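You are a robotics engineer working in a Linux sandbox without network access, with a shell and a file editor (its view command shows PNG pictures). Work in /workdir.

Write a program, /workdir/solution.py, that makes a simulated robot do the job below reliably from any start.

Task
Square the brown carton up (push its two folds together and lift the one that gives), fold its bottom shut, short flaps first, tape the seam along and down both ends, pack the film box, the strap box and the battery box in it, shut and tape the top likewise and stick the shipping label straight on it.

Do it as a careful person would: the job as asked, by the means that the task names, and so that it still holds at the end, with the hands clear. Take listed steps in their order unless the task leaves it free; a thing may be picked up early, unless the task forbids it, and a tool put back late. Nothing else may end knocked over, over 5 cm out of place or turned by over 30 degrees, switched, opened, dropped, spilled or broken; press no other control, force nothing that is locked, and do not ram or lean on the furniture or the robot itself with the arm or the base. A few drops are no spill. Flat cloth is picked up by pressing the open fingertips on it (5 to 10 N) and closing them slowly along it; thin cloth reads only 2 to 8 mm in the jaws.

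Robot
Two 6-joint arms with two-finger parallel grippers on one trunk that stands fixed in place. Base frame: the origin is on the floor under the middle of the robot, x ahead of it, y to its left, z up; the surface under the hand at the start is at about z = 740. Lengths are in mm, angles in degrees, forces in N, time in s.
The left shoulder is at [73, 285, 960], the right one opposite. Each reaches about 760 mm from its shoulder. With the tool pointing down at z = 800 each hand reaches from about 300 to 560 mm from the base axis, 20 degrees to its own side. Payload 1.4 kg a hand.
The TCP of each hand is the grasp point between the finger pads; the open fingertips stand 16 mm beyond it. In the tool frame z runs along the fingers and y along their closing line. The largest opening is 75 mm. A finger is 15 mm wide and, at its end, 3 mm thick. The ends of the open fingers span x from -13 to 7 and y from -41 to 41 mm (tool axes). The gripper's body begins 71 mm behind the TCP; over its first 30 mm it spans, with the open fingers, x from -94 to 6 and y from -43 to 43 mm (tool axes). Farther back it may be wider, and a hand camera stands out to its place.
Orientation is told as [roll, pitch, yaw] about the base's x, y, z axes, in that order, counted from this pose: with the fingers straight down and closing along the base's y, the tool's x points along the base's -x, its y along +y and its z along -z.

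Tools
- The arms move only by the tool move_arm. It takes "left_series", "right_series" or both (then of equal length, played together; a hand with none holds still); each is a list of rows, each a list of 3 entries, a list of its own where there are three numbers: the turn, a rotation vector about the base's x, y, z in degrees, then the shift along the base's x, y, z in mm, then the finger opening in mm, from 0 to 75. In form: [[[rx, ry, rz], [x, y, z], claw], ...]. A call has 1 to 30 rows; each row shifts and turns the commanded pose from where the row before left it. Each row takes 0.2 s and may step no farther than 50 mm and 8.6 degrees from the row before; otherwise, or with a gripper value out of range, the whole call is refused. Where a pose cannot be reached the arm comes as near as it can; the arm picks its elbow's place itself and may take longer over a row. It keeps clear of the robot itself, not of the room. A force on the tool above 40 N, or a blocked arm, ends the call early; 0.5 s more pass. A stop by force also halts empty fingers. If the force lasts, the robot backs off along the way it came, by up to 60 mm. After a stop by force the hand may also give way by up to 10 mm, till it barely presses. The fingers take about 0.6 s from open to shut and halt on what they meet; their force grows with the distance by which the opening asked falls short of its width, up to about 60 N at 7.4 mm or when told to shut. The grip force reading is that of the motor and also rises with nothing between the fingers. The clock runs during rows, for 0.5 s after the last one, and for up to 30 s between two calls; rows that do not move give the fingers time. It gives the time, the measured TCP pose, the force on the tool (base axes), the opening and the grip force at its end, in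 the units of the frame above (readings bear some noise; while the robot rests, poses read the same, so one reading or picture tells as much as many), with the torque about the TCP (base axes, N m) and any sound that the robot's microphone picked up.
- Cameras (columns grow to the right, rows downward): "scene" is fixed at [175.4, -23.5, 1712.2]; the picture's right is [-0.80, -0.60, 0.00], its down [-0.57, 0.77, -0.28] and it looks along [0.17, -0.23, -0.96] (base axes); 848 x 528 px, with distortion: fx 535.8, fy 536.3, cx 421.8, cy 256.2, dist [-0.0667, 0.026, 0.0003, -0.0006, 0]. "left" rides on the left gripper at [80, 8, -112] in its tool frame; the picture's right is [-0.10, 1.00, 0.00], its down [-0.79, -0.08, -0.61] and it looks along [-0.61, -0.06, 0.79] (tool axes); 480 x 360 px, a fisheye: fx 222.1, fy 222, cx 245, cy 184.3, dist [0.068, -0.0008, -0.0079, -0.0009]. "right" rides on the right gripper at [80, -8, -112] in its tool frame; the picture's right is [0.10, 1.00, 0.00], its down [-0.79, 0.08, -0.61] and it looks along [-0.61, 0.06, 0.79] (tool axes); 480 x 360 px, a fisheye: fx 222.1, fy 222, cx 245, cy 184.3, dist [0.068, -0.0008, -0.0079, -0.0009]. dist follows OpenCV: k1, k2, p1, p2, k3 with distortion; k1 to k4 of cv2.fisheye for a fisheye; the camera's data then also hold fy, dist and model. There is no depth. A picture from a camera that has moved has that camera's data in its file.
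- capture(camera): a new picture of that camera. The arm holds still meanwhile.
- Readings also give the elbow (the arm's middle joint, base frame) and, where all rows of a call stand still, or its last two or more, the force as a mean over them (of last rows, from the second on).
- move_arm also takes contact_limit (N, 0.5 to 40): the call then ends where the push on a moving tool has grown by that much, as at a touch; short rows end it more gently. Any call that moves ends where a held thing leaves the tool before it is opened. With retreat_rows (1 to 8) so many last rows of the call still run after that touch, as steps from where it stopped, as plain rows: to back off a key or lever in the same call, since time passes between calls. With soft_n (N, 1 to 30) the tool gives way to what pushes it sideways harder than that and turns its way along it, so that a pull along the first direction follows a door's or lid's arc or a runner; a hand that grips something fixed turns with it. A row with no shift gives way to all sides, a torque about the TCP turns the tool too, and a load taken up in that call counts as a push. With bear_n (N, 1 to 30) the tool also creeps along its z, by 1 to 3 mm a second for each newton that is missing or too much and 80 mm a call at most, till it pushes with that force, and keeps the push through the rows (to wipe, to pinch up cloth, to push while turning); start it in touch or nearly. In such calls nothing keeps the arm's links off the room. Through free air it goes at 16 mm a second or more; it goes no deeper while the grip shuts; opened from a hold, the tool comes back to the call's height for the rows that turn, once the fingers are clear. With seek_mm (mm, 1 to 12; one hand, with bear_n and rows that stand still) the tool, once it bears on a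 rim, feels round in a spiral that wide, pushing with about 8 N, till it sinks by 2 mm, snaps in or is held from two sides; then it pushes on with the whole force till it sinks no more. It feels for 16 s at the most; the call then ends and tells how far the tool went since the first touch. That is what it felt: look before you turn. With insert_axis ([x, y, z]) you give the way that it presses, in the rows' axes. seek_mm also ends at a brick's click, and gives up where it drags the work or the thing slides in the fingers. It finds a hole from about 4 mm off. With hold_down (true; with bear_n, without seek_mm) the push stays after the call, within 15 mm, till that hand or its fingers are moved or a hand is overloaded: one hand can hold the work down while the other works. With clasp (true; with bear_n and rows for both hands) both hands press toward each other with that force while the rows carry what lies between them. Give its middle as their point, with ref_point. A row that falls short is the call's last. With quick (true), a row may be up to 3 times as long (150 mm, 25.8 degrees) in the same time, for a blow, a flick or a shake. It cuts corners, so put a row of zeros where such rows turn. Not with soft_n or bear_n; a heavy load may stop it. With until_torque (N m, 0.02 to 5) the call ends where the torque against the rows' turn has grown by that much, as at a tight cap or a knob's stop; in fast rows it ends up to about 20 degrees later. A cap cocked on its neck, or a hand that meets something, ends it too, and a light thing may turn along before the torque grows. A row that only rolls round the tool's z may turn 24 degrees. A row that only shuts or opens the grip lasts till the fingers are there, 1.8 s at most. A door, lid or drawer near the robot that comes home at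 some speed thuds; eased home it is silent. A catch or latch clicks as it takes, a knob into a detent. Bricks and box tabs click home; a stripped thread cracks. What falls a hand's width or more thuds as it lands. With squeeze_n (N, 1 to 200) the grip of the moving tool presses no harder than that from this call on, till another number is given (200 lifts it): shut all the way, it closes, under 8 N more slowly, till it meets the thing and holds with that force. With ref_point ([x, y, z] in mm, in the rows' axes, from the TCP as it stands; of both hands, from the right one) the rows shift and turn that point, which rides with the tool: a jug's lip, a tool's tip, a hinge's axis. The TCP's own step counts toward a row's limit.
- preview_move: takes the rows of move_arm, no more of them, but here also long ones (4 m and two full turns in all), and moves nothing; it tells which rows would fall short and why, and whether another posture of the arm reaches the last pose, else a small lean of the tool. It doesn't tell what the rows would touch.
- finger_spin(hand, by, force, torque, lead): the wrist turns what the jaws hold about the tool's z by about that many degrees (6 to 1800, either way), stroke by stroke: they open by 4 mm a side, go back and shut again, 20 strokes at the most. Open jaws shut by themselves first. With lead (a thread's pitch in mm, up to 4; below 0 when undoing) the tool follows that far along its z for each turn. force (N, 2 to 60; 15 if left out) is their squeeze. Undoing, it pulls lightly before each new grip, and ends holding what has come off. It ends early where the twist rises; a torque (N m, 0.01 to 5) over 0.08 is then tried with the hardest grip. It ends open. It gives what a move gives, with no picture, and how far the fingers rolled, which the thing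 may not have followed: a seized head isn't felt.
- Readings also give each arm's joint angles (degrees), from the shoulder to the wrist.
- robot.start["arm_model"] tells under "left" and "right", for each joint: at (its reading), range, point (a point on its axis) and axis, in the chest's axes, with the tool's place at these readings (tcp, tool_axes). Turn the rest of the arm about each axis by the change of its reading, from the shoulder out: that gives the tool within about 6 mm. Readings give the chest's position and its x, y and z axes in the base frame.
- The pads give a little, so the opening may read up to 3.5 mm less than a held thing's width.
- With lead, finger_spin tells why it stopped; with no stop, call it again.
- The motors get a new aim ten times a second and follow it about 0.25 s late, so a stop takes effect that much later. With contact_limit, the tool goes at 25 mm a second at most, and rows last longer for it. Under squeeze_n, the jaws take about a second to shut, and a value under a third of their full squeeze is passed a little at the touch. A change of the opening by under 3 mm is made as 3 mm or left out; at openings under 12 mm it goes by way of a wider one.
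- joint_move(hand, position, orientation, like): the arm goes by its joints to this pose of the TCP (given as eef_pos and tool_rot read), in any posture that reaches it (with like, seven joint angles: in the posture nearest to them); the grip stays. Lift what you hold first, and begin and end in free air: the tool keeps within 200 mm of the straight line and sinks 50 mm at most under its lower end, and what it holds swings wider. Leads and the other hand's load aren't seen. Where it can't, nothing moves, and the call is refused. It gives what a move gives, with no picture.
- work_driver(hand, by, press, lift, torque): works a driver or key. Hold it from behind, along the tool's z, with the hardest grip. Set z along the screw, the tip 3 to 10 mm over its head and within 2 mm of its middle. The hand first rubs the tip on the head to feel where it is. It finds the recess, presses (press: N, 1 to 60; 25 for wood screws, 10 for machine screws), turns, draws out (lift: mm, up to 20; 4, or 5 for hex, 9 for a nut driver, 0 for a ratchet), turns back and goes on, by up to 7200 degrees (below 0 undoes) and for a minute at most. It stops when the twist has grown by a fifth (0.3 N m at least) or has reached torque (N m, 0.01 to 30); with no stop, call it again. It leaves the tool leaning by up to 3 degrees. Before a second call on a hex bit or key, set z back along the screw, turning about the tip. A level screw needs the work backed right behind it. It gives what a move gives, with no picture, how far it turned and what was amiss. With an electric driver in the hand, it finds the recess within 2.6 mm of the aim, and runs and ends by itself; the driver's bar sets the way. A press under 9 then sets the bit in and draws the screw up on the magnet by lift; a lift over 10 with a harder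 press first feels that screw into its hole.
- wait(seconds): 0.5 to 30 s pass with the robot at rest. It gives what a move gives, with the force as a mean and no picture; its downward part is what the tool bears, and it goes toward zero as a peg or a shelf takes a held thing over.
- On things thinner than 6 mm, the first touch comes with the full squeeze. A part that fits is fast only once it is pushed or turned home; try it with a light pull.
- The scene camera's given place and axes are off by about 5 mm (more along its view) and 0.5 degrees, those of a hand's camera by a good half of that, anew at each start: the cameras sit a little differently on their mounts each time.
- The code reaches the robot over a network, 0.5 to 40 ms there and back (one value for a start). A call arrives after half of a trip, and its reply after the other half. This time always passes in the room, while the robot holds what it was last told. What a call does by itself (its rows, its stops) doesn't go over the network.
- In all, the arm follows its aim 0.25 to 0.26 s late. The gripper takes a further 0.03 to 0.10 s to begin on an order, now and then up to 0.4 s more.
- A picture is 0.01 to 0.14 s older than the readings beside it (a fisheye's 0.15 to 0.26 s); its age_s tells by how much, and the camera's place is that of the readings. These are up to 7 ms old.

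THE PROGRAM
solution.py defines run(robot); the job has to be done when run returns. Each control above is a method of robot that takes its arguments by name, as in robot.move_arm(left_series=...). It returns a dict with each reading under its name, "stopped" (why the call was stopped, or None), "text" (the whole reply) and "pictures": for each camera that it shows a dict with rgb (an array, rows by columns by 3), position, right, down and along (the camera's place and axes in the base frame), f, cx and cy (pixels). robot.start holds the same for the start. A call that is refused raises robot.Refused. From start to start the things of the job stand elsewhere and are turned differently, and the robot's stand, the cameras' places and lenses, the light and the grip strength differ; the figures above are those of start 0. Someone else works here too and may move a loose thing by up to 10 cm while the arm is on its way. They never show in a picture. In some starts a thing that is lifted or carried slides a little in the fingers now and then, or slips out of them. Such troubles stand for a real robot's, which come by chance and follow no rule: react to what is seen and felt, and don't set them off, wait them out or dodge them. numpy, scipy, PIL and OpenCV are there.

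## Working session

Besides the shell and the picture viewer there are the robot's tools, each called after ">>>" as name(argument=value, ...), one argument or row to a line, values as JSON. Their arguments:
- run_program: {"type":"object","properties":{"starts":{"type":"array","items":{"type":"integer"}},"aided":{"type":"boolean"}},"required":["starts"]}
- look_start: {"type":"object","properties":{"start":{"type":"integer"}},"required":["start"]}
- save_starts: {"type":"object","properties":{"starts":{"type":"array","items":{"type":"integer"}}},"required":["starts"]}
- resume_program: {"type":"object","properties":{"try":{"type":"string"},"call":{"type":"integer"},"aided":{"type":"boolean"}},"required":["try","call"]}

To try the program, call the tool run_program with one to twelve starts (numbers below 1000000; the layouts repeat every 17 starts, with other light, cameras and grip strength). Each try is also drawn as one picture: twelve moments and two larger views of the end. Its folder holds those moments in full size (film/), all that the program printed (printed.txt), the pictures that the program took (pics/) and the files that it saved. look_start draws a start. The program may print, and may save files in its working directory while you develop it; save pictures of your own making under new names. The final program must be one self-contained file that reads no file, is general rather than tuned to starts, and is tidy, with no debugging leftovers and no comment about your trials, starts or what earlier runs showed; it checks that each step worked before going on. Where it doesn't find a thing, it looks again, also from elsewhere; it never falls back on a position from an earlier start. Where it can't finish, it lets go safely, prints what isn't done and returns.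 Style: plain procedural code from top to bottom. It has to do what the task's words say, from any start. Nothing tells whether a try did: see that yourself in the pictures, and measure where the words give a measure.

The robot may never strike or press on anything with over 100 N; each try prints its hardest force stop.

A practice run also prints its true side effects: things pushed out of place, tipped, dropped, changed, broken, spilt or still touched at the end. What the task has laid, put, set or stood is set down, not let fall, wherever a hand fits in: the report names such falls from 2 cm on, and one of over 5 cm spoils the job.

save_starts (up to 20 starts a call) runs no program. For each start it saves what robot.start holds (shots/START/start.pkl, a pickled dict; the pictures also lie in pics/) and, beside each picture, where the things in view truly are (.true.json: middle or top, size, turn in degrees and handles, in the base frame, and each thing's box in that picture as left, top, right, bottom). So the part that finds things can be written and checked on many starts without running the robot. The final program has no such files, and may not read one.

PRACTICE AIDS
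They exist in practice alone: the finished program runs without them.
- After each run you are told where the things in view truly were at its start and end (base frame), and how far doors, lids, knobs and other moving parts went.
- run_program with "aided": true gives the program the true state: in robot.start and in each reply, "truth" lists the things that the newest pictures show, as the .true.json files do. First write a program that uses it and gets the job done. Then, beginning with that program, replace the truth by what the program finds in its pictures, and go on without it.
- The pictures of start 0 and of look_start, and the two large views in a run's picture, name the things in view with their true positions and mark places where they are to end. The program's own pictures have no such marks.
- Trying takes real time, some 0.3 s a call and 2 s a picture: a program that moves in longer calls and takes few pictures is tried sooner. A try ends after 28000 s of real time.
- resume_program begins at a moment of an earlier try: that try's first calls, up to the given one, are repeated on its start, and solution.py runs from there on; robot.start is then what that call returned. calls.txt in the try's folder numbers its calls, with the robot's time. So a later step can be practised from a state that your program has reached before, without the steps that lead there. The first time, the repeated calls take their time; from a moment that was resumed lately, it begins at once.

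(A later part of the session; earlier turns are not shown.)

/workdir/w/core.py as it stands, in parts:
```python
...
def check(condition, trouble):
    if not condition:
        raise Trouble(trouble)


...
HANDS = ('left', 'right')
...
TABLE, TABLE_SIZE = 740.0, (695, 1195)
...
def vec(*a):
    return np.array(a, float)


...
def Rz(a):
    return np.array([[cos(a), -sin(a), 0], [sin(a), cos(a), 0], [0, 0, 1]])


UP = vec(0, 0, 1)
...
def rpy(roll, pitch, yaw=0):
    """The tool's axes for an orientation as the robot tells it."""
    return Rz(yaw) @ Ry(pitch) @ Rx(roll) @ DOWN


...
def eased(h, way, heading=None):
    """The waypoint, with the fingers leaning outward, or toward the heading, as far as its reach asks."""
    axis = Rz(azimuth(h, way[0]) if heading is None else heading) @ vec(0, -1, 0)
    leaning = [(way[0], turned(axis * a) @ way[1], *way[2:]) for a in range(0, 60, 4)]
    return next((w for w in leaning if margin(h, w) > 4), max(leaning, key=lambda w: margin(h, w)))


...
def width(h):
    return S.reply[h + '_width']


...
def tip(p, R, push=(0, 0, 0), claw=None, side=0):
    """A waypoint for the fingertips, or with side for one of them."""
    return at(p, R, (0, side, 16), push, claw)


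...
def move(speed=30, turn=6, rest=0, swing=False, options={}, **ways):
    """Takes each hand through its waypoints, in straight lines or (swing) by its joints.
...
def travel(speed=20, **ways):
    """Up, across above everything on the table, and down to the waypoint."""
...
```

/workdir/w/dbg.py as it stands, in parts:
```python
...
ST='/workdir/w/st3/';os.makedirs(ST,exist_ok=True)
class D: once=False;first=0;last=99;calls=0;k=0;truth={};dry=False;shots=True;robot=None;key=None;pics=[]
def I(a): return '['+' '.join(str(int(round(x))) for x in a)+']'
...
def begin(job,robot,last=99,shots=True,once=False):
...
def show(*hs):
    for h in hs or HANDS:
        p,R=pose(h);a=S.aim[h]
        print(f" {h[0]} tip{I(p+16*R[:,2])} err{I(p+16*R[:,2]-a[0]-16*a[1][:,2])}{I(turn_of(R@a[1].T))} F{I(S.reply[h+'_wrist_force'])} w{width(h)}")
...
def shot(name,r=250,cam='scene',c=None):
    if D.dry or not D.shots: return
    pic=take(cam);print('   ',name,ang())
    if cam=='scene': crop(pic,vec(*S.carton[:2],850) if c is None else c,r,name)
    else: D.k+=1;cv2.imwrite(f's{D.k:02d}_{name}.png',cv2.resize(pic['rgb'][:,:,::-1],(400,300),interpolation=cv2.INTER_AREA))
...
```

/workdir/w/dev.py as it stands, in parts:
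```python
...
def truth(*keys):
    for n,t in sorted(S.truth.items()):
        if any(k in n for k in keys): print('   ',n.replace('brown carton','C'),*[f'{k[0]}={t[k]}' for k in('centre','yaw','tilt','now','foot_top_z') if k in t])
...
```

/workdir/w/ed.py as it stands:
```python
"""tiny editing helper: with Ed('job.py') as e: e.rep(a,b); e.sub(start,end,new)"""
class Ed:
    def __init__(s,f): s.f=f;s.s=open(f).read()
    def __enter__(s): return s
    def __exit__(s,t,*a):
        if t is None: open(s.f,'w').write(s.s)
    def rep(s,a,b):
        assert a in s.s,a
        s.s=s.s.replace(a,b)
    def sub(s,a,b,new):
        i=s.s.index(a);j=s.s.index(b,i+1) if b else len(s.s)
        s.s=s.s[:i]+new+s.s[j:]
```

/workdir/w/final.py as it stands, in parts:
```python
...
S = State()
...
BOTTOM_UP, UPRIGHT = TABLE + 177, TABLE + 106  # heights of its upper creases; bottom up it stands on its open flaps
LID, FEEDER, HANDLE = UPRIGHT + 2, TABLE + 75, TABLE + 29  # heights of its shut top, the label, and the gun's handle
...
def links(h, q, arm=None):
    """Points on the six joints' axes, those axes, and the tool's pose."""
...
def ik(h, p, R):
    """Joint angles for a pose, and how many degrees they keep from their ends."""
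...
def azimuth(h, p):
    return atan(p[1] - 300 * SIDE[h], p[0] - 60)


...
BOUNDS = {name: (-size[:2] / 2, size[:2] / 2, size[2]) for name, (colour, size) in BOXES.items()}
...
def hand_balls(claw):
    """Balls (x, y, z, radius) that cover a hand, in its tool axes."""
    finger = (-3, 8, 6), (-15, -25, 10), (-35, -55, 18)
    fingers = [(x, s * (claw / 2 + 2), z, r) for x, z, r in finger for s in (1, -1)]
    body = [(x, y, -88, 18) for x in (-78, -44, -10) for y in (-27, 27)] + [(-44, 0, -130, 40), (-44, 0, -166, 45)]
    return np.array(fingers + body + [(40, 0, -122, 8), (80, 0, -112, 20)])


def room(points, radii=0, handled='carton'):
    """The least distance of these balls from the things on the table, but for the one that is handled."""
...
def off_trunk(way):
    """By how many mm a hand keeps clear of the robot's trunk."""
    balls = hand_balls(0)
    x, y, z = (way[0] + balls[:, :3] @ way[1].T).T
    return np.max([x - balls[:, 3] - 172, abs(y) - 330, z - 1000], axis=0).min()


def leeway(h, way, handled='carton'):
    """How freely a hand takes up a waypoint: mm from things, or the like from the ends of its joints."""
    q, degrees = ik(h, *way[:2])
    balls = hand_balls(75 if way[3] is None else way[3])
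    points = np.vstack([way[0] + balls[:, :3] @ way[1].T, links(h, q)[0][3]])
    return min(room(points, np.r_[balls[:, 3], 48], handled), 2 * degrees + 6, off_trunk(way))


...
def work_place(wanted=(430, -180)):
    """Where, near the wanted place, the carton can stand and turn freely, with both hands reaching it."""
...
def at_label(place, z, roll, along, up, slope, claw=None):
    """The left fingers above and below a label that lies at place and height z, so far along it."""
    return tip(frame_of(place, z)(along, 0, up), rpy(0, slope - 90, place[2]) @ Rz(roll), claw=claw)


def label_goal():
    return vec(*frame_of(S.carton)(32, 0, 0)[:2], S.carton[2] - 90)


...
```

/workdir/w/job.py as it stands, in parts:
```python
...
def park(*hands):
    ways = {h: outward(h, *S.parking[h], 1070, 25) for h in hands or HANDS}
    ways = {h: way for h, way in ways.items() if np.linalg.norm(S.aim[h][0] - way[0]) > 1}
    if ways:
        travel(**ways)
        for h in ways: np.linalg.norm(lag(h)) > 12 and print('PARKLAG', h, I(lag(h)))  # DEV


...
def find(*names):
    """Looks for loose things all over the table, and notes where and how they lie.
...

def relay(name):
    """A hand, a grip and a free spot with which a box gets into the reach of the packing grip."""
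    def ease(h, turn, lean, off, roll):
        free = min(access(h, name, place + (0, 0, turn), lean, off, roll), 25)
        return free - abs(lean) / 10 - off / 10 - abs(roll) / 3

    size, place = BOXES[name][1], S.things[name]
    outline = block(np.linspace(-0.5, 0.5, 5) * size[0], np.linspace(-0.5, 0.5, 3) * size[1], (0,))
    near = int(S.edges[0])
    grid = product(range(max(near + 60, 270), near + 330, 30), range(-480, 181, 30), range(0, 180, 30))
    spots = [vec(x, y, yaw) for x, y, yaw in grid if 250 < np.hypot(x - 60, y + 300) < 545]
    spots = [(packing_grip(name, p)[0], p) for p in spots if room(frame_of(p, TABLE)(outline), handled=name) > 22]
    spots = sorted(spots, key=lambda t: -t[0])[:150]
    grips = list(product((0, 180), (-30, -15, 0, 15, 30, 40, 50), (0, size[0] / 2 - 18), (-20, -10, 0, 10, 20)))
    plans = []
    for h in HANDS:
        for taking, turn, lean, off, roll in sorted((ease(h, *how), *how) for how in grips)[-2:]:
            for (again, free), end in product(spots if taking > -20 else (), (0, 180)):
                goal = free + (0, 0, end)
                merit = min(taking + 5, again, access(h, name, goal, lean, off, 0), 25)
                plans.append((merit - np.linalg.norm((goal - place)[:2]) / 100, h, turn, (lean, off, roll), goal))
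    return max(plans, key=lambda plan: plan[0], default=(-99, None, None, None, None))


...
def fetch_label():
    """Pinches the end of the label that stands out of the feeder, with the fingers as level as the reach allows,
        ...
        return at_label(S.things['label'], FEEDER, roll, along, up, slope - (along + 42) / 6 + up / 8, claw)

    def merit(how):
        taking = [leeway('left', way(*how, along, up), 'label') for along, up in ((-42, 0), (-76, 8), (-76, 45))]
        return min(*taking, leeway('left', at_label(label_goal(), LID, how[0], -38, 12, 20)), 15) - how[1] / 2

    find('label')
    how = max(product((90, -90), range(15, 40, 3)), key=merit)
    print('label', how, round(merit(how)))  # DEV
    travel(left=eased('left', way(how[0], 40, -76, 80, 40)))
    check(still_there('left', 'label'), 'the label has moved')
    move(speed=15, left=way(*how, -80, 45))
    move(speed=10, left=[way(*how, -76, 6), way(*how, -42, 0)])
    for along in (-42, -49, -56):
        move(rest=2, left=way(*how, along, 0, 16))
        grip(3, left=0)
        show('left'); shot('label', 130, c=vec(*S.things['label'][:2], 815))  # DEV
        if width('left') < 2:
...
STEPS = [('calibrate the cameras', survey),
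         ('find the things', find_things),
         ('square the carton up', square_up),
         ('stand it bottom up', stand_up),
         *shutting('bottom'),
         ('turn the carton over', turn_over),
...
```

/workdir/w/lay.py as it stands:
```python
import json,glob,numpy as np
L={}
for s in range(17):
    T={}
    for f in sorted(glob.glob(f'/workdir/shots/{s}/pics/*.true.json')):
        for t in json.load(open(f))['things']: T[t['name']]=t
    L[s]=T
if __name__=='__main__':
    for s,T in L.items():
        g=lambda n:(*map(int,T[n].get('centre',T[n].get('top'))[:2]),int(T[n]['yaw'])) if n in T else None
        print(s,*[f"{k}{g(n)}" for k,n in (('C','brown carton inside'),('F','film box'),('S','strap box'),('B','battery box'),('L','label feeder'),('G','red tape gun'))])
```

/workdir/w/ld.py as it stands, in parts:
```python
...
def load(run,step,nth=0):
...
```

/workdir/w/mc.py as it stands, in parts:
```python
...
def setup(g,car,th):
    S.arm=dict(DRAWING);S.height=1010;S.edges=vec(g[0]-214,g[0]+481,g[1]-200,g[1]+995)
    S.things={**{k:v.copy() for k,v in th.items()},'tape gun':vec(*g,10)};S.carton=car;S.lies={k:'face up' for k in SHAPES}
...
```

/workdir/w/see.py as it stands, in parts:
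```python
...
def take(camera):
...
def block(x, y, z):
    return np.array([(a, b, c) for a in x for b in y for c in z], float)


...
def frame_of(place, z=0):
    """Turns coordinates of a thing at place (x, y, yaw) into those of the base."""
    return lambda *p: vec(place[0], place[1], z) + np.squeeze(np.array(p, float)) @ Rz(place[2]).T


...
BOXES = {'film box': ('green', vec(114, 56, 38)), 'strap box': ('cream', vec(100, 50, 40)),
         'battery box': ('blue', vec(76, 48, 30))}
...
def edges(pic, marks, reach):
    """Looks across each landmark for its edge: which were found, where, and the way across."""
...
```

```bash
cd /workdir/w; cat > t91.py <<'X'
from mc import *
R={k:(lay,o) for k,lay,o in pickle.load(open('mc_100.pkl','rb'))+pickle.load(open('mc_0.pkl','rb'))}
print('box out of reach')
for k in (134,146,161,181,192,204,171,239,13,15,10,1,3):
    g,car,th=R[k][0];n='strap box' if k in (134,146) else 'film box';p=th[n]
    print(k,I(p),'from L',round(np.hypot(p[0]-60,p[1]-300)),'az',round(azimuth('left',p)),'from R',round(np.hypot(p[0]-60,p[1]+300)),'az',round(azimuth('right',p)),'label',I(th['label']),R[k][1]['pack'])
print('label')
for k in (102,114,150,171,195,239,113,188,157,1,9,2,12,5):
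    g,car,th=R[k][0];p=th['label']
    print(k,I(p),'from L',round(np.hypot(p[0]-60,p[1]-300)),'az',round(azimuth('left',p)),'rel',round(p[2]-azimuth('left',p)),R[k][1]['lab'])
X
python3 t91.py
```

```text
box out of reach
134 [675 111 -109] from L 644 az -17 from R 740 az 34 label [624 295 20] ['f:L24,D26', 's:aside,FAIL-99', 'b:L23,D26']
146 [733 65 -141] from L 713 az -19 from R 766 az 28 label [624 260 -5] ['f:L24,D26', 's:aside,FAIL-99', 'b:L23,D26']
161 [691 15 125] from L 693 az -24 from R 705 az 27 label [648 210 5] ['s:L25,D26', 'f:aside,FAIL-99', 'b:L24,D26']
181 [666 64 96] from L 650 az -21 from R 707 az 31 label [675 265 33] ['s:D26', 'f:aside,FAIL-99', 'b:L23,D30']
192 [681 20 -86] from L 681 az -24 from R 699 az 27 label [638 258 22] ['s:L24,D26', 'f:aside,FAIL-99', 'b:L24,D26']
204 [666 -6 128] from L 679 az -27 from R 673 az 26 label [532 146 24] ['s:D30', 'f:aside,FAIL-99', 'b:L24,D30']
171 [655 -86 -39] from L 709 az -33 from R 633 az 20 label [569 45 28] ['s:L25,D25', 'f:aside,R6,D23', 'b:L25,D26']
239 [632 -98 45] from L 697 az -35 from R 607 az 19 label [719 54 25] ['s:L25,D27', 'f:aside,R-1,D12', 'b:D26']
13 [681 -52 -22] from L 714 az -30 from R 669 az 22 label [513 119 21] ['s:D12', 'f:R17,D26', 'b:D30']
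15 [684 59 25] from L 669 az -21 from R 720 az 30 label [651 192 10] ['s:D26', 'f:L16,D27', 'b:L23,D26']
10 [609 -36 20] from L 644 az -31 from R 609 az 26 label [615 176 -27] ['s:D22', 'f:aside,R24,D26', 'b:L25,D26']
1 [607 -103 -176] from L 679 az -36 from R 581 az 20 label [705 29 -8] ['s:D21', 'f:R18,D28', 'b:L24,D26']
3 [540 37 -99] from L 547 az -29 from R 586 az 35 label [653 169 -35] ['s:D30', 'f:L24,D30', 'b:L23,D26']
label
102 [529 83 29] from L 517 az -25 rel 54 (39, np.float64(-21.574797035423394))
114 [384 227 -5] from L 332 az -13 rel 7 (39, np.float64(-31.70574762616576))
150 [582 35 12] from L 586 az -27 rel 39 (15, np.float64(-20.0))
171 [569 45 28] from L 569 az -27 rel 54 (15, np.float64(-45.0))
195 [568 50 21] from L 566 az -26 rel 47 (15, np.float64(-35.218904366831566))
239 [719 54 25] from L 703 az -20 rel 46 (15, np.float64(-16.552387988969144))
113 [592 24 -3] from L 599 az -27 rel 25 (15, np.float64(0.5856848030938977))
188 [489 74 18] from L 484 az -28 rel 46 (15, np.float64(-3.937719735661487))
157 [441 133 3] from L 416 az -24 rel 27 (36, 15.0)
1 [705 29 -8] from L 700 az -23 rel 15 (15, 15.0)
9 [459 227 -6] from L 406 az -10 rel 4 (30, 15.0)
2 [555 50 0] from L 555 az -27 rel 27 (15, 15.0)
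12 [528 49 1] from L 531 az -28 rel 29 (15, np.float64(13.322604359936747))
5 [496 157 -14] from L 459 az -18 rel 4 (24, 15.0)
```

```bash
cd /workdir/w; cat > t92.py <<'X'
from mc import *
R={k:(lay,o) for k,lay,o in pickle.load(open('mc_100.pkl','rb'))+pickle.load(open('mc_0.pkl','rb'))}
def parts(w):
    q,deg=ik('left',*w[:2]);b=hand_balls(40);pts=np.vstack([w[0]+b[:,:3]@w[1].T,links('left',q)[0][3]])
    return room(pts,np.r_[b[:,3],48],'label'),2*deg+6,off_trunk(w)
def way(roll, slope, along, up, claw=None):
    return at_label(S.things['label'], FEEDER, roll, along, up, slope - (along + 42) / 6 + up / 8, claw)
for k in (102,114,150,171,195,239,113,188,157,9,14):
    setup(*R[k][0]);S.things={n:S.things[n] for n in ('label','tape gun')};S.hinge=UPRIGHT;S.carton=work_place()
    print(k,I(S.things['label']),'carton',I(S.carton))
    for H in (181,110):
        BOUNDS['carton']=(*BOUNDS['carton'][:2],H);o=''
        for slope in (15,24,33,45):
            best=max((np.min([parts(way(roll,slope,a,u)) for a,u in ((-42,0),(-76,8),(-76,45))],axis=0).tolist()+[leeway('left', at_label(label_goal(), LID, roll, -38, 12, 20)),roll] for roll in (90,-90)),key=lambda p:min(p[:4]))
            o+=f' {slope}:{I(best)}'
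        print('   ',H,o)
    BOUNDS['carton']=(*BOUNDS['carton'][:2],181)
X
python3 t92.py
```

```text
102 [529 83 29] carton [400 -200 0]
    181  15:[-33 39 119 20 90] 24:[-27 55 130 20 90] 33:[-13 73 144 20 90] 45:[5 73 162 20 90]
    110  15:[-17 39 119 20 90] 24:[-4 55 130 20 90] 33:[7 73 144 20 90] 45:[23 73 162 20 90]
114 [384 227 -5] carton [400 -180 0]
    181  15:[200 -94 -81 17 90] 24:[200 -28 -69 17 90] 33:[200 -12 -39 78 -90] 45:[200 10 -17 78 -90]
    110  15:[200 -94 -81 17 90] 24:[200 -28 -69 17 90] 33:[200 -12 -39 78 -90] 45:[200 10 -17 78 -90]
150 [582 35 12] carton [430 -180 0]
    181  15:[-20 -5 116 37 -90] 24:[-20 -15 128 37 -90] 33:[-20 -22 145 37 -90] 45:[-18 86 189 13 90]
    110  15:[-20 -5 116 37 -90] 24:[-3 -15 128 37 -90] 33:[-18 92 163 13 90] 45:[1 86 189 13 90]
171 [569 45 28] carton [410 -180 0]
    181  15:[-45 41 156 16 90] 24:[-45 57 167 16 90] 33:[-45 41 182 16 90] 45:[-35 15 202 16 90]
    110  15:[-37 41 156 16 90] 24:[-18 57 167 16 90] 33:[-18 41 182 16 90] 45:[1 15 202 16 90]
195 [568 50 21] carton [420 -190 0]
    181  15:[-20 -35 106 40 -90] 24:[-44 65 149 16 90] 33:[-30 80 165 16 90] 45:[-18 63 190 16 90]
    110  15:[-31 51 138 16 90] 24:[-18 65 149 16 90] 33:[-17 80 165 16 90] 45:[2 63 190 16 90]
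239 [719 54 25] carton [445 -180 0]
    181  15:[10 -17 262 74 -90] 24:[15 -28 273 74 -90] 33:[25 -35 288 74 -90] 45:[46 -40 312 74 -90]
    110  15:[23 -17 262 74 -90] 24:[36 -28 273 74 -90] 33:[49 -35 288 74 -90] 45:[66 -40 312 74 -90]
113 [592 24 -3] carton [430 -180 0]
    181  15:[1 76 128 13 90] 24:[0 101 140 13 90] 33:[0 111 157 13 90] 45:[-1 120 184 13 90]
    110  15:[1 76 128 13 90] 24:[5 21 145 37 -90] 33:[19 16 161 37 -90] 45:[38 12 188 37 -90]
188 [489 74 18] carton [440 -220 0]
    181  15:[36 47 52 18 90] 24:[36 61 64 18 90] 33:[36 78 80 18 90] 45:[38 101 106 18 90]
    110  15:[36 47 52 18 90] 24:[36 61 64 18 90] 33:[39 78 80 18 90] 45:[49 101 106 18 90]
157 [441 133 3] carton [400 -180 0]
    181  15:[96 29 -18 17 90] 24:[96 61 -6 17 90] 33:[96 70 11 17 90] 45:[96 85 38 17 90]
    110  15:[97 29 -18 17 90] 24:[97 61 -6 17 90] 33:[96 70 11 17 90] 45:[97 85 38 17 90]
9 [459 227 -6] carton [400 -180 0]
    181  15:[200 -43 -6 17 90] 24:[200 9 6 17 90] 33:[200 20 32 78 -90] 45:[200 42 59 78 -90]
    110  15:[200 -43 -6 17 90] 24:[200 9 6 17 90] 33:[200 20 32 78 -90] 45:[200 42 59 78 -90]
14 [428 264 -26] carton [400 -180 0]
    181  15:[200 -9 26 78 -90] 24:[200 30 34 78 -90] 33:[200 39 44 78 -90] 45:[200 54 61 78 -90]
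    110  15:[200 -9 26 78 -90] 24:[200 30 34 78 -90] 33:[200 39 44 78 -90] 45:[200 54 61 78 -90]
```

```bash
cd /workdir/w; cp job.py job_v10.py; cp core.py core_v10.py; cp see.py see_v10.py; python3 - <<'X'
from ed import Ed
with Ed('job.py') as e:
    e.rep('''def relay(name):
''','''def box_room(name, place):
    length, breadth = BOXES[name][1][:2]
    outline = block(np.linspace(-0.5, 0.5, 5) * length, np.linspace(-0.5, 0.5, 3) * breadth, (0,))
    return room(frame_of(place, TABLE)(outline), handled=name)


def draw_box(name):
    """Presses the shut fingertips on a box that no grip reaches, and draws it to where it lies freer and nearer."""
    def ways(h, roll, heading):
        top, along = vec(*S.things[name][:2], TABLE + BOXES[name][1][2]), Rz(heading)[:, 0]
        R = eased(h, tip(top + 30 * UP, rpy(0, 0, azimuth(h, top)) @ Rz(roll), -7 * UP))[1]
        stages = (0, 30, 0, 0), (0, 0, 0, 0), (0, 0, 0, 7), (0, 0, 3, 7), (100, 0, 3, 7), (100, 30, 0, 0)
        return [tip(top + far * along + up * UP, R, pull * along - down * UP, 0) for far, up, pull, down in stages]

    def merit(how):
        h, _, heading = how
        places = [S.things[name] + Rz(heading) @ vec(far, 0, 0) for far in (30, 65, 100)]
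        free = min(*[box_room(name, p) + 10 for p in places], places[-1][0] - S.edges[0] - 50, 30)
        reach = min(leeway(h, way, name) for way in ways(*how))
        return min(free, reach) - (np.hypot(*(places[-1] - S.arm[h][0])[:2]) - 520).clip(0) / 4

    how = max(product(HANDS, (0, 90, -90), range(0, 360, 20)), key=merit)
    print(' draw', name, how, round(merit(how)))  # DEV
    h = how[0]
    check(leeway(h, ways(*how)[1], name) > -15, 'the %s is out of reach' % name)
    above, *drawing = ways(*how)
    travel(**{h: above})
    move(speed=10, rest=2, **{h: drawing[:2]})
    show(h)  # DEV
    move(speed=10, rest=2, **{h: drawing[2:4]})
    show(h)  # DEV
    move(speed=15, **{h: drawing[4]})


def relay(name):
''')
    e.rep('''    outline = block(np.linspace(-0.5, 0.5, 5) * size[0], np.linspace(-0.5, 0.5, 3) * size[1], (0,))
    near =''','''    near =''')
    e.rep("if room(frame_of(p, TABLE)(outline), handled=name) > 22]","if box_room(name, p) > 22]")
    e.rep('''    print('label', how, round(merit(how)))  # DEV
''','''    if D.slope: how = max(product((90, -90), [D.slope]), key=merit)  # DEV
    print('label', how, round(merit(how)))  # DEV
''')
with Ed('dbg.py') as e: e.rep('class D: once=False;','class D: slope=0;once=False;')
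X
cat > tst1.py <<'X'
"""quick trial: steep label grips and drawn boxes"""
import job,dbg;from job import *
def T(n):
    take('scene');t=D.truth.get(n);return t and (I(t['centre']),t['yaw'],t.get('tilt'))
def draws():
    for n in BOXES:
        find(n);draw_box(n);park();print('   after',T(n))
def label():
    D.slope=(39,45,51,57)[int(S.robot.start['left_eef_pos'][0]*10)%4];S.hinge=UPRIGHT;old=S.carton;S.carton=vec(430,-300,0)
    try: fetch_label()
    finally: S.carton=old
    travel(left=at_label(vec(462,-180,-90),LID,S.label_roll,-38,65,20));print('   held',T('shipping label'),width('left'));shot('held',130,c=vec(462,-180,890))
def run(robot):
    job.STEPS[2:]=[('draw',draws),('label',label)]
    dbg.begin(job,robot,99,True,True)
X
printf "import sys; sys.path.insert(0,'/workdir/w')\nfrom tst1 import run\n" > /workdir/solution.py; python3 -c "import tst1"
```

```text
(no output)
```

>>> run_program(
  starts=[360,363,366,367,370,371,372,373],
  aided=true,
)

```text
start 360: the program ran to its end; ended at 217 s after 109 calls; force stops 0; side effects: order label is still touched; picture: runs/128_start360/film.png
truly, at the start (base frame, mm): brown carton middle [458.0, -169.0, 742.0], turned -97.0 degrees; film box middle [540.0, 37.0, 759.0], turned -99.0 degrees; brown carton inside top [413.0, -163.0, 818.0], turned -97.0 degrees; strap box middle [375.0, 62.0, 760.0], turned 147.0 degrees; battery box middle [533.0, 206.0, 755.0], turned 91.0 degrees; shipping label middle [653.0, 169.0, 815.0], turned -125.0 degrees; brown carton left bottom flap middle [378.0, -123.0, 748.0], turned to 0.0 degrees (shut 90.0, open 0.0); brown carton front bottom flap middle [369.0, -157.0, 742.0], turned to 0.0 degrees (shut 90.0, open 0.0); brown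 carton left wall middle [462.0, -134.0, 748.0], turned to 2.0 degrees (shut 90.0, open 0.0); brown carton back bottom flap middle [350.0, -306.0, 751.0], turned to 0.0 degrees (shut 90.0, open 0.0); brown carton back wall middle [439.0, -317.0, 751.0], turned to 178.0 degrees (shut 90.0, open 0.0); brown carton left top flap middle [546.0, -144.0, 748.0], turned to 0.0 degrees (shut 90.0, open 0.0); brown carton front top flap middle [546.0, -180.0, 742.0], turned to 0.0 degrees (shut 90.0, open 0.0); brown carton back top flap middle [527.0, -328.0, 751.0], turned to 0.0 degrees (shut 90.0, open 0.0)
truly, at the end (base frame, mm): film box middle [545.0, 130.0, 759.0], turned -91.0 degrees; brown carton inside top [413.0, -163.0, 818.0], turned -97.0 degrees; strap box middle [461.0, 127.0, 760.0], turned 147.0 degrees; battery box middle [561.0, 332.0, 755.0], turned 84.0 degrees; shipping label middle [5.0, 579.0, 1015.0], turned -80.0 degrees
truly, parts that move: brown carton left bottom flap turns from 90 (shut) to 0 (open) degrees: 0 at the start, 0 to 0 on the way, 0 at the end; brown carton front bottom flap turns from 90 (shut) to 0 (open) degrees: 0 at the start, 0 to 0 on the way, 0 at the end; brown carton left wall turns from 90 (shut) to 0 (open) degrees: 2 at the start, 2 to 2 on the way, 2 at the end; brown carton back bottom flap turns from 90 (shut) to 0 (open) degrees: 0 at the start, 0 to 0 on the way, 0 at the end; brown carton back wall turns from 90 (shut) to 0 (open) degrees: 178 at the start, 178 to 178 on the way, 178 at the end; brown carton left top flap turns from 90 (shut) to 0 (open) degrees: 0 at the start, 0 to 0 on the way, 0 at the end; brown carton front top flap turns from 90 (shut) to 0 (open) degrees: 0 at the start, 0 to 0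 on the way, 0 at the end; brown carton back top flap turns from 90 (shut) to 0 (open) degrees: 0 at the start, 0 to 0 on the way, 0 at the end

start 363: the program ran to its end; ended at 208 s after 107 calls; force stops 0; side effects: order label is still touched; picture: runs/128_start363/film.png
truly, at the start (base frame, mm): brown carton middle [400.0, -205.0, 742.0], turned -90.0 degrees; film box middle [585.0, -34.0, 759.0], turned -140.0 degrees; brown carton inside top [355.0, -205.0, 818.0], turned -90.0 degrees; strap box middle [379.0, -10.0, 760.0], turned -82.0 degrees; battery box middle [251.0, 42.0, 755.0], turned 142.0 degrees; shipping label middle [505.0, 100.0, 815.0], turned -90.0 degrees; brown carton back bottom flap middle [311.0, -355.0, 751.0], turned to 0.0 degrees (shut 90.0, open 0.0); brown carton back wall middle [400.0, -355.0, 751.0], turned to 178.0 degrees (shut 90.0, open 0.0); brown carton front bottom flap middle [311.0, -205.0, 742.0], turned to 0.0 degrees (shut 90.0, open 0.0); brown carton left bottom flap middle [315.0, -170.0, 748.0], turned to 0.0 degrees (shut 90.0, open 0.0); brown carton left wall middle [400.0, -170.0, 748.0], turned to 2.0 degrees (shut 90.0, open 0.0); brown carton back top flap middle [489.0, -355.0, 751.0], turned to 0.0 degrees (shut 90.0, open 0.0); brown carton front top flap middle [489.0, -205.0, 742.0], turned to 0.0 degrees (shut 90.0, open 0.0); brown carton left top flap middle [485.0, -170.0, 748.0], turned to 0.0 degrees (shut 90.0, open 0.0); red tape gun middle [414.0, -616.0, 769.0], turned 10.0 degrees; label feeder middle [531.0, 100.0, 777.0], turned -90.0 degrees
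truly, at the end (base frame, mm): brown carton middle [400.0, -207.0, 742.0], turned -90.0 degrees; film box middle [605.0, -133.0, 759.0], turned -140.0 degrees; brown carton inside top [355.0, -207.0, 818.0], turned -90.0 degrees; strap box middle [336.0, 75.0, 760.0], turned -82.0 degrees; battery box middle [275.0, -58.0, 755.0], turned 142.0 degrees; shipping label middle [13.0, 591.0, 1023.0], turned 99.0 degrees
truly, parts that move: brown carton back bottom flap turns from 90 (shut) to 0 (open) degrees: 0 at the start, 0 to 0 on the way, 0 at the end; brown carton back wall turns from 90 (shut) to 0 (open) degrees: 178 at the start, 178 to 178 on the way, 178 at the end; brown carton front bottom flap turns from 90 (shut) to 0 (open) degrees: 0 at the start, 0 to 0 on the way, 0 at the end; brown carton left bottom flap turns from 90 (shut) to 0 (open) degrees: 0 at the start, 0 to 0 on the way, 0 at the end; brown carton left wall turns from 90 (shut) to 0 (open) degrees: 2 at the start, 2 to 2 on the way, 2 at the end; brown carton back top flap turns from 90 (shut) to 0 (open) degrees: 0 at the start, 0 to 0 on the way, 0 at the end; brown carton front top flap turns from 90 (shut) to 0 (open) degrees: 0 at the start, 0 to 0 on the way, 0 at the end; brown carton left top flap turns from 90 (shut) to 0 (open) degrees: 0 at the start, 0 to 0 on the way, 0 at the end

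start 366: the program ran to its end; ended at 220 s after 109 calls; force stops 0; side effects: order label is still touched; picture: runs/128_start366/film.png
truly, at the start (base frame, mm): brown carton middle [290.0, -83.0, 742.0], turned -90.0 degrees; film box middle [482.0, 106.0, 759.0], turned 173.0 degrees; brown carton inside top [245.0, -83.0, 818.0], turned -90.0 degrees; strap box middle [348.0, 175.0, 760.0], turned 11.0 degrees; battery box middle [359.0, 276.0, 755.0], turned -166.0 degrees; shipping label middle [459.0, 227.0, 815.0], turned -96.0 degrees; brown carton left wall middle [290.0, -48.0, 748.0], turned to 2.0 degrees (shut 90.0, open 0.0); brown carton left top flap middle [375.0, -47.0, 748.0], turned to 0.0 degrees (shut 90.0, open 0.0); brown carton front top flap middle [379.0, -83.0, 742.0], turned to 0.0 degrees (shut 90.0, open 0.0); brown carton left bottom flap middle [205.0, -48.0, 748.0], turned to 0.0 degrees (shut 90.0, open 0.0); brown carton back wall middle [291.0, -233.0, 751.0], turned to 178.0 degrees (shut 90.0, open 0.0); brown carton front bottom flap middle [201.0, -83.0, 742.0], turned to 0.0 degrees (shut 90.0, open 0.0); brown carton back top flap middle [379.0, -232.0, 751.0], turned to 0.0 degrees (shut 90.0, open 0.0); brown carton back bottom flap middle [202.0, -233.0, 751.0], turned to 0.0 degrees (shut 90.0, open 0.0); label feeder middle [485.0, 224.0, 777.0], turned -96.0 degrees; carton leaflet middle [708.0, -100.0, 873.0], turned -86.0 degrees
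truly, at the end (base frame, mm): film box middle [496.0, 10.0, 759.0], turned 173.0 degrees; brown carton inside top [245.0, -83.0, 818.0], turned -90.0 degrees; strap box middle [187.0, 184.0, 760.0], turned 40.0 degrees; battery box middle [313.0, 364.0, 755.0], turned -166.0 degrees; shipping label middle [12.0, 577.0, 1021.0], turned 99.0 degrees
truly, parts that move: brown carton left wall turns from 90 (shut) to 0 (open) degrees: 2 at the start, 2 to 2 on the way, 2 at the end; brown carton left top flap turns from 90 (shut) to 0 (open) degrees: 0 at the start, 0 to 0 on the way, 0 at the end; brown carton front top flap turns from 90 (shut) to 0 (open) degrees: 0 at the start, 0 to 0 on the way, 0 at the end; brown carton left bottom flap turns from 90 (shut) to 0 (open) degrees: 0 at the start, 0 to 0 on the way, 0 at the end; brown carton back wall turns from 90 (shut) to 0 (open) degrees: 178 at the start, 178 to 178 on the way, 178 at the end; brown carton front bottom flap turns from 90 (shut) to 0 (open) degrees: 0 at the start, 0 to 0 on the way, 0 at the end; brown carton back top flap turns from 90 (shut) to 0 (open) degrees: 0 at the start, 0 to 0 on the way, 0 at the end; brown carton back bottom flap turns from 90 (shut) to 0 (open) degrees: 0 at the start, 0 to 0 on the way, 0 at the end

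start 367: the program ran to its end; ended at 220 s after 111 calls; force stops 1, the hardest at 40 N; side effects: order label is still touched; picture: runs/128_start367/film.png
truly, at the start (base frame, mm): brown carton middle [546.0, -250.0, 742.0], turned -102.0 degrees; film box middle [609.0, -36.0, 759.0], turned 20.0 degrees; brown carton inside top [502.0, -240.0, 818.0], turned -102.0 degrees; strap box middle [468.0, -23.0, 760.0], turned 150.0 degrees; battery box middle [440.0, 110.0, 755.0], turned 75.0 degrees; shipping label middle [615.0, 176.0, 815.0], turned -117.0 degrees; brown carton front bottom flap middle [459.0, -231.0, 742.0], turned to 0.0 degrees (shut 90.0, open 0.0); brown carton left bottom flap middle [470.0, -198.0, 748.0], turned to 0.0 degrees (shut 90.0, open 0.0); brown carton back bottom flap middle [428.0, -378.0, 751.0], turned to 0.0 degrees (shut 90.0, open 0.0); brown carton right bottom flap middle [424.0, -413.0, 744.0], turned to -0.0 degrees (shut 90.0, open 0.0); brown carton left wall middle [553.0, -215.0, 748.0], turned to 2.0 degrees (shut 90.0, open 0.0); brown carton back wall middle [515.0, -396.0, 751.0], turned to 178.0 degrees (shut 90.0, open 0.0); brown carton left top flap middle [636.0, -233.0, 748.0], turned to 0.0 degrees (shut 90.0, open 0.0); brown carton front top flap middle [633.0, -268.0, 742.0], turned to 0.0 degrees (shut 90.0, open 0.0); brown carton back top flap middle [601.0, -415.0, 751.0], turned to 0.0 degrees (shut 90.0, open 0.0); red tape gun middle [564.0, -616.0, 769.0], turned 10.0 degrees
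truly, at the end (base frame, mm): brown carton middle [546.0, -250.0, 742.0], turned -102.0 degrees; film box middle [583.0, 60.0, 759.0], turned 13.0 degrees; brown carton inside top [502.0, -240.0, 818.0], turned -102.0 degrees; strap box middle [501.0, 46.0, 760.0], turned 103.0 degrees; battery box middle [458.0, 206.0, 755.0], turned 75.0 degrees; shipping label middle [4.0, 584.0, 1020.0], turned 99.0 degrees
truly, parts that move: brown carton front bottom flap turns from 90 (shut) to 0 (open) degrees: 0 at the start, 0 to 0 on the way, 0 at the end; brown carton left bottom flap turns from 90 (shut) to 0 (open) degrees: 0 at the start, 0 to 0 on the way, 0 at the end; brown carton back bottom flap turns from 90 (shut) to 0 (open) degrees: 0 at the start, 0 to 0 on the way, 0 at the end; brown carton right bottom flap turns from 90 (shut) to 0 (open) degrees: -0 at the start, -0 to -0 on the way, -0 at the end; brown carton left wall turns from 90 (shut) to 0 (open) degrees: 2 at the start, 2 to 2 on the way, 2 at the end; brown carton back wall turns from 90 (shut) to 0 (open) degrees: 178 at the start, 178 to 178 on the way, 178 at the end; brown carton left top flap turns from 90 (shut) to 0 (open) degrees: 0 at the start, 0 to 0 on the way, 0 at the end; brown carton front top flap turns from 90 (shut) to 0 (open) degrees: 0 at the start, 0 to 0 on the way, 0 at the end

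start 370: the program ran to its end; ended at 122 s after 67 calls; force stops 1, the hardest at 40 N; side effects: none; picture: runs/128_start370/film.png
truly, at the start (base frame, mm): brown carton middle [575.0, -266.0, 742.0], turned -114.0 degrees; film box middle [681.0, -52.0, 759.0], turned -22.0 degrees; brown carton inside top [534.0, -248.0, 818.0], turned -114.0 degrees; strap box middle [413.0, -71.0, 760.0], turned -21.0 degrees; battery box middle [387.0, 47.0, 755.0], turned 114.0 degrees; shipping label middle [513.0, 119.0, 815.0], turned -69.0 degrees; brown carton back bottom flap middle [434.0, -368.0, 751.0], turned to 0.0 degrees (shut 90.0, open 0.0); brown carton right bottom flap middle [423.0, -402.0, 744.0], turned to -0.0 degrees (shut 90.0, open 0.0); brown carton front bottom flap middle [494.0, -231.0, 742.0], turned to 0.0 degrees (shut 90.0, open 0.0); brown carton left bottom flap middle [511.0, -200.0, 748.0], turned to 0.0 degrees (shut 90.0, open 0.0); brown carton back wall middle [515.0, -403.0, 751.0], turned to 178.0 degrees (shut 90.0, open 0.0); brown carton left wall middle [589.0, -234.0, 748.0], turned to 2.0 degrees (shut 90.0, open 0.0); brown carton back top flap middle [596.0, -439.0, 751.0], turned to 0.0 degrees (shut 90.0, open 0.0); brown carton front top flap middle [656.0, -302.0, 742.0], turned to 0.0 degrees (shut 90.0, open 0.0); brown carton left top flap middle [667.0, -268.0, 748.0], turned to 0.0 degrees (shut 90.0, open 0.0); label feeder middle [537.0, 128.0, 777.0], turned -69.0 degrees
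truly, at the end (base frame, mm): film box middle [667.0, -51.0, 759.0], turned -22.0 degrees; brown carton inside top [534.0, -248.0, 818.0], turned -114.0 degrees; strap box middle [404.0, -69.0, 760.0], turned -18.0 degrees; battery box middle [387.0, 47.0, 755.0], turned 114.0 degrees; shipping label middle [513.0, 119.0, 815.0], turned -69.0 degrees
truly, parts that move: brown carton back bottom flap turns from 90 (shut) to 0 (open) degrees: 0 at the start, 0 to 0 on the way, 0 at the end; brown carton right bottom flap turns from 90 (shut) to 0 (open) degrees: -0 at the start, -0 to -0 on the way, -0 at the end; brown carton front bottom flap turns from 90 (shut) to 0 (open) degrees: 0 at the start, 0 to 0 on the way, 0 at the end; brown carton left bottom flap turns from 90 (shut) to 0 (open) degrees: 0 at the start, 0 to 0 on the way, 0 at the end; brown carton back wall turns from 90 (shut) to 0 (open) degrees: 178 at the start, 178 to 178 on the way, 178 at the end; brown carton left wall turns from 90 (shut) to 0 (open) degrees: 2 at the start, 2 to 2 on the way, 2 at the end; brown carton back top flap turns from 90 (shut) to 0 (open) degrees: 0 at the start, 0 to 0 on the way, 0 at the end; brown carton front top flap turns from 90 (shut) to 0 (open) degrees: 0 at the start, 0 to 0 on the way, 0 at the end

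start 371: the program ran to its end; ended at 216 s after 111 calls; force stops 1, the hardest at 40 N; side effects: order label is still touched; picture: runs/128_start371/film.png
truly, at the start (base frame, mm): brown carton middle [274.0, -119.0, 742.0], turned -89.0 degrees; film box middle [427.0, 43.0, 759.0], turned -26.0 degrees; brown carton inside top [229.0, -120.0, 818.0], turned -89.0 degrees; strap box middle [277.0, 97.0, 760.0], turned -101.0 degrees; battery box middle [266.0, 263.0, 755.0], turned 172.0 degrees; shipping label middle [428.0, 264.0, 815.0], turned -116.0 degrees; brown carton left wall middle [273.0, -84.0, 748.0], turned to 2.0 degrees (shut 90.0, open 0.0); brown carton left top flap middle [358.0, -82.0, 748.0], turned to 0.0 degrees (shut 90.0, open 0.0); brown carton front top flap middle [363.0, -117.0, 742.0], turned to 0.0 degrees (shut 90.0, open 0.0); brown carton left bottom flap middle [188.0, -86.0, 748.0], turned to 0.0 degrees (shut 90.0, open 0.0); brown carton front bottom flap middle [185.0, -121.0, 742.0], turned to 0.0 degrees (shut 90.0, open 0.0); brown carton back wall middle [278.0, -269.0, 751.0], turned to 178.0 degrees (shut 90.0, open 0.0); brown carton back top flap middle [367.0, -267.0, 751.0], turned to 0.0 degrees (shut 90.0, open 0.0); brown carton back bottom flap middle [189.0, -271.0, 751.0], turned to 0.0 degrees (shut 90.0, open 0.0); label feeder middle [451.0, 252.0, 777.0], turned -116.0 degrees; carton leaflet middle [663.0, -126.0, 873.0], turned -102.0 degrees
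truly, at the end (base frame, mm): brown carton middle [274.0, -119.0, 742.0], turned -89.0 degrees; film box middle [446.0, 151.0, 759.0], turned -32.0 degrees; brown carton inside top [229.0, -120.0, 818.0], turned -89.0 degrees; strap box middle [357.0, 156.0, 760.0], turned -102.0 degrees; battery box middle [328.0, 351.0, 755.0], turned 173.0 degrees; shipping label middle [-5.0, 580.0, 1014.0], turned 99.0 degrees
truly, parts that move: brown carton left wall turns from 90 (shut) to 0 (open) degrees: 2 at the start, 2 to 2 on the way, 2 at the end; brown carton left top flap turns from 90 (shut) to 0 (open) degrees: 0 at the start, 0 to 0 on the way, 0 at the end; brown carton front top flap turns from 90 (shut) to 0 (open) degrees: 0 at the start, 0 to 0 on the way, 0 at the end; brown carton left bottom flap turns from 90 (shut) to 0 (open) degrees: 0 at the start, 0 to 0 on the way, 0 at the end; brown carton front bottom flap turns from 90 (shut) to 0 (open) degrees: 0 at the start, 0 to 0 on the way, 0 at the end; brown carton back wall turns from 90 (shut) to 0 (open) degrees: 178 at the start, 178 to 178 on the way, 178 at the end; brown carton back top flap turns from 90 (shut) to 0 (open) degrees: 0 at the start, 0 to 0 on the way, 0 at the end; brown carton back bottom flap turns from 90 (shut) to 0 (open) degrees: 0 at the start, 0 to 0 on the way, 0 at the end

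start 372: the program ran to its end; ended at 251 s after 126 calls; force stops 0; side effects: order label is still touched; picture: runs/128_start372/film.png
truly, at the start (base frame, mm): film box middle [684.0, 59.0, 759.0], turned 25.0 degrees; brown carton inside top [466.0, -91.0, 818.0], turned -99.0 degrees; strap box middle [438.0, 132.0, 760.0], turned -30.0 degrees; battery box middle [488.0, 291.0, 755.0], turned -56.0 degrees; shipping label middle [651.0, 192.0, 815.0], turned -80.0 degrees; brown carton left bottom flap middle [432.0, -50.0, 748.0], turned to 0.0 degrees (shut 90.0, open 0.0); brown carton front bottom flap middle [422.0, -84.0, 742.0], turned to 0.0 degrees (shut 90.0, open 0.0); brown carton back bottom flap middle [398.0, -232.0, 751.0], turned to 0.0 degrees (shut 90.0, open 0.0); brown carton left wall middle [516.0, -64.0, 748.0], turned to 2.0 degrees (shut 90.0, open 0.0); label feeder middle [676.0, 196.0, 777.0], turned -80.0 degrees; brown carton back wall middle [486.0, -246.0, 751.0], turned to 178.0 degrees (shut 90.0, open 0.0); brown carton left top flap middle [599.0, -77.0, 748.0], turned to 0.0 degrees (shut 90.0, open 0.0); brown carton front top flap middle [598.0, -113.0, 742.0], turned to 0.0 degrees (shut 90.0, open 0.0); brown carton back top flap middle [574.0, -261.0, 751.0], turned to 0.0 degrees (shut 90.0, open 0.0)
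truly, at the end (base frame, mm): brown carton middle [510.0, -98.0, 742.0], turned -99.0 degrees; film box middle [684.0, 59.0, 759.0], turned 25.0 degrees; brown carton inside top [466.0, -91.0, 818.0], turned -99.0 degrees; strap box middle [506.0, 149.0, 760.0], turned -26.0 degrees; battery box middle [511.0, 400.0, 755.0], turned -56.0 degrees; shipping label middle [3.0, 586.0, 996.0], turned 102.0 degrees
truly, parts that move: brown carton left bottom flap turns from 90 (shut) to 0 (open) degrees: 0 at the start, 0 to 0 on the way, 0 at the end; brown carton front bottom flap turns from 90 (shut) to 0 (open) degrees: 0 at the start, 0 to 0 on the way, 0 at the end; brown carton back bottom flap turns from 90 (shut) to 0 (open) degrees: 0 at the start, 0 to 0 on the way, 0 at the end; brown carton left wall turns from 90 (shut) to 0 (open) degrees: 2 at the start, 2 to 2 on the way, 2 at the end; brown carton back wall turns from 90 (shut) to 0 (open) degrees: 178 at the start, 178 to 178 on the way, 178 at the end; brown carton left top flap turns from 90 (shut) to 0 (open) degrees: 0 at the start, 0 to 0 on the way, 0 at the end; brown carton front top flap turns from 90 (shut) to 0 (open) degrees: 0 at the start, 0 to 0 on the way, 0 at the end; brown carton back top flap turns from 90 (shut) to 0 (open) degrees: 0 at the start, 0 to 0 on the way, 0 at the end

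start 373: the program ran to its end; ended at 115 s after 64 calls; force stops 0; side effects: none; picture: runs/128_start373/film.png
truly, at the start (base frame, mm): film box middle [590.0, 92.0, 759.0], turned 1.0 degrees; brown carton inside top [348.0, -61.0, 818.0], turned -90.0 degrees; strap box middle [390.0, 106.0, 760.0], turned -8.0 degrees; battery box middle [395.0, 232.0, 755.0], turned 62.0 degrees; shipping label middle [540.0, 213.0, 815.0], turned -56.0 degrees; brown carton front bottom flap middle [303.0, -62.0, 742.0], turned to 0.0 degrees (shut 90.0, open 0.0); brown carton left bottom flap middle [307.0, -26.0, 748.0], turned to 0.0 degrees (shut 90.0, open 0.0); brown carton left wall middle [392.0, -26.0, 748.0], turned to 2.0 degrees (shut 90.0, open 0.0); brown carton back bottom flap middle [304.0, -211.0, 751.0], turned to 0.0 degrees (shut 90.0, open 0.0); brown carton back wall middle [393.0, -211.0, 751.0], turned to 178.0 degrees (shut 90.0, open 0.0); brown carton left top flap middle [477.0, -26.0, 748.0], turned to 0.0 degrees (shut 90.0, open 0.0); brown carton front top flap middle [481.0, -61.0, 742.0], turned to 0.0 degrees (shut 90.0, open 0.0); brown carton back top flap middle [482.0, -211.0, 751.0], turned to 0.0 degrees (shut 90.0, open 0.0); label feeder middle [562.0, 227.0, 777.0], turned -56.0 degrees
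truly, at the end (base frame, mm): brown carton middle [392.0, -61.0, 742.0], turned -90.0 degrees; film box middle [505.0, 124.0, 759.0], turned -3.0 degrees; brown carton inside top [348.0, -61.0, 818.0], turned -90.0 degrees; strap box middle [390.0, 106.0, 760.0], turned -8.0 degrees; battery box middle [395.0, 232.0, 755.0], turned 62.0 degrees; shipping label middle [540.0, 213.0, 815.0], turned -56.0 degrees
truly, parts that move: brown carton front bottom flap turns from 90 (shut) to 0 (open) degrees: 0 at the start, 0 to 0 on the way, 0 at the end; brown carton left bottom flap turns from 90 (shut) to 0 (open) degrees: 0 at the start, 0 to 0 on the way, 0 at the end; brown carton left wall turns from 90 (shut) to 0 (open) degrees: 2 at the start, 2 to 2 on the way, 2 at the end; brown carton back bottom flap turns from 90 (shut) to 0 (open) degrees: 0 at the start, 0 to 0 on the way, 0 at the end; brown carton back wall turns from 90 (shut) to 0 (open) degrees: 178 at the start, 178 to 178 on the way, 178 at the end; brown carton left top flap turns from 90 (shut) to 0 (open) degrees: 0 at the start, 0 to 0 on the way, 0 at the end; brown carton front top flap turns from 90 (shut) to 0 (open) degrees: 0 at the start, 0 to 0 on the way, 0 at the end; brown carton back top flap turns from 90 (shut) to 0 (open) degrees: 0 at the start, 0 to 0 on the way, 0 at the end
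```

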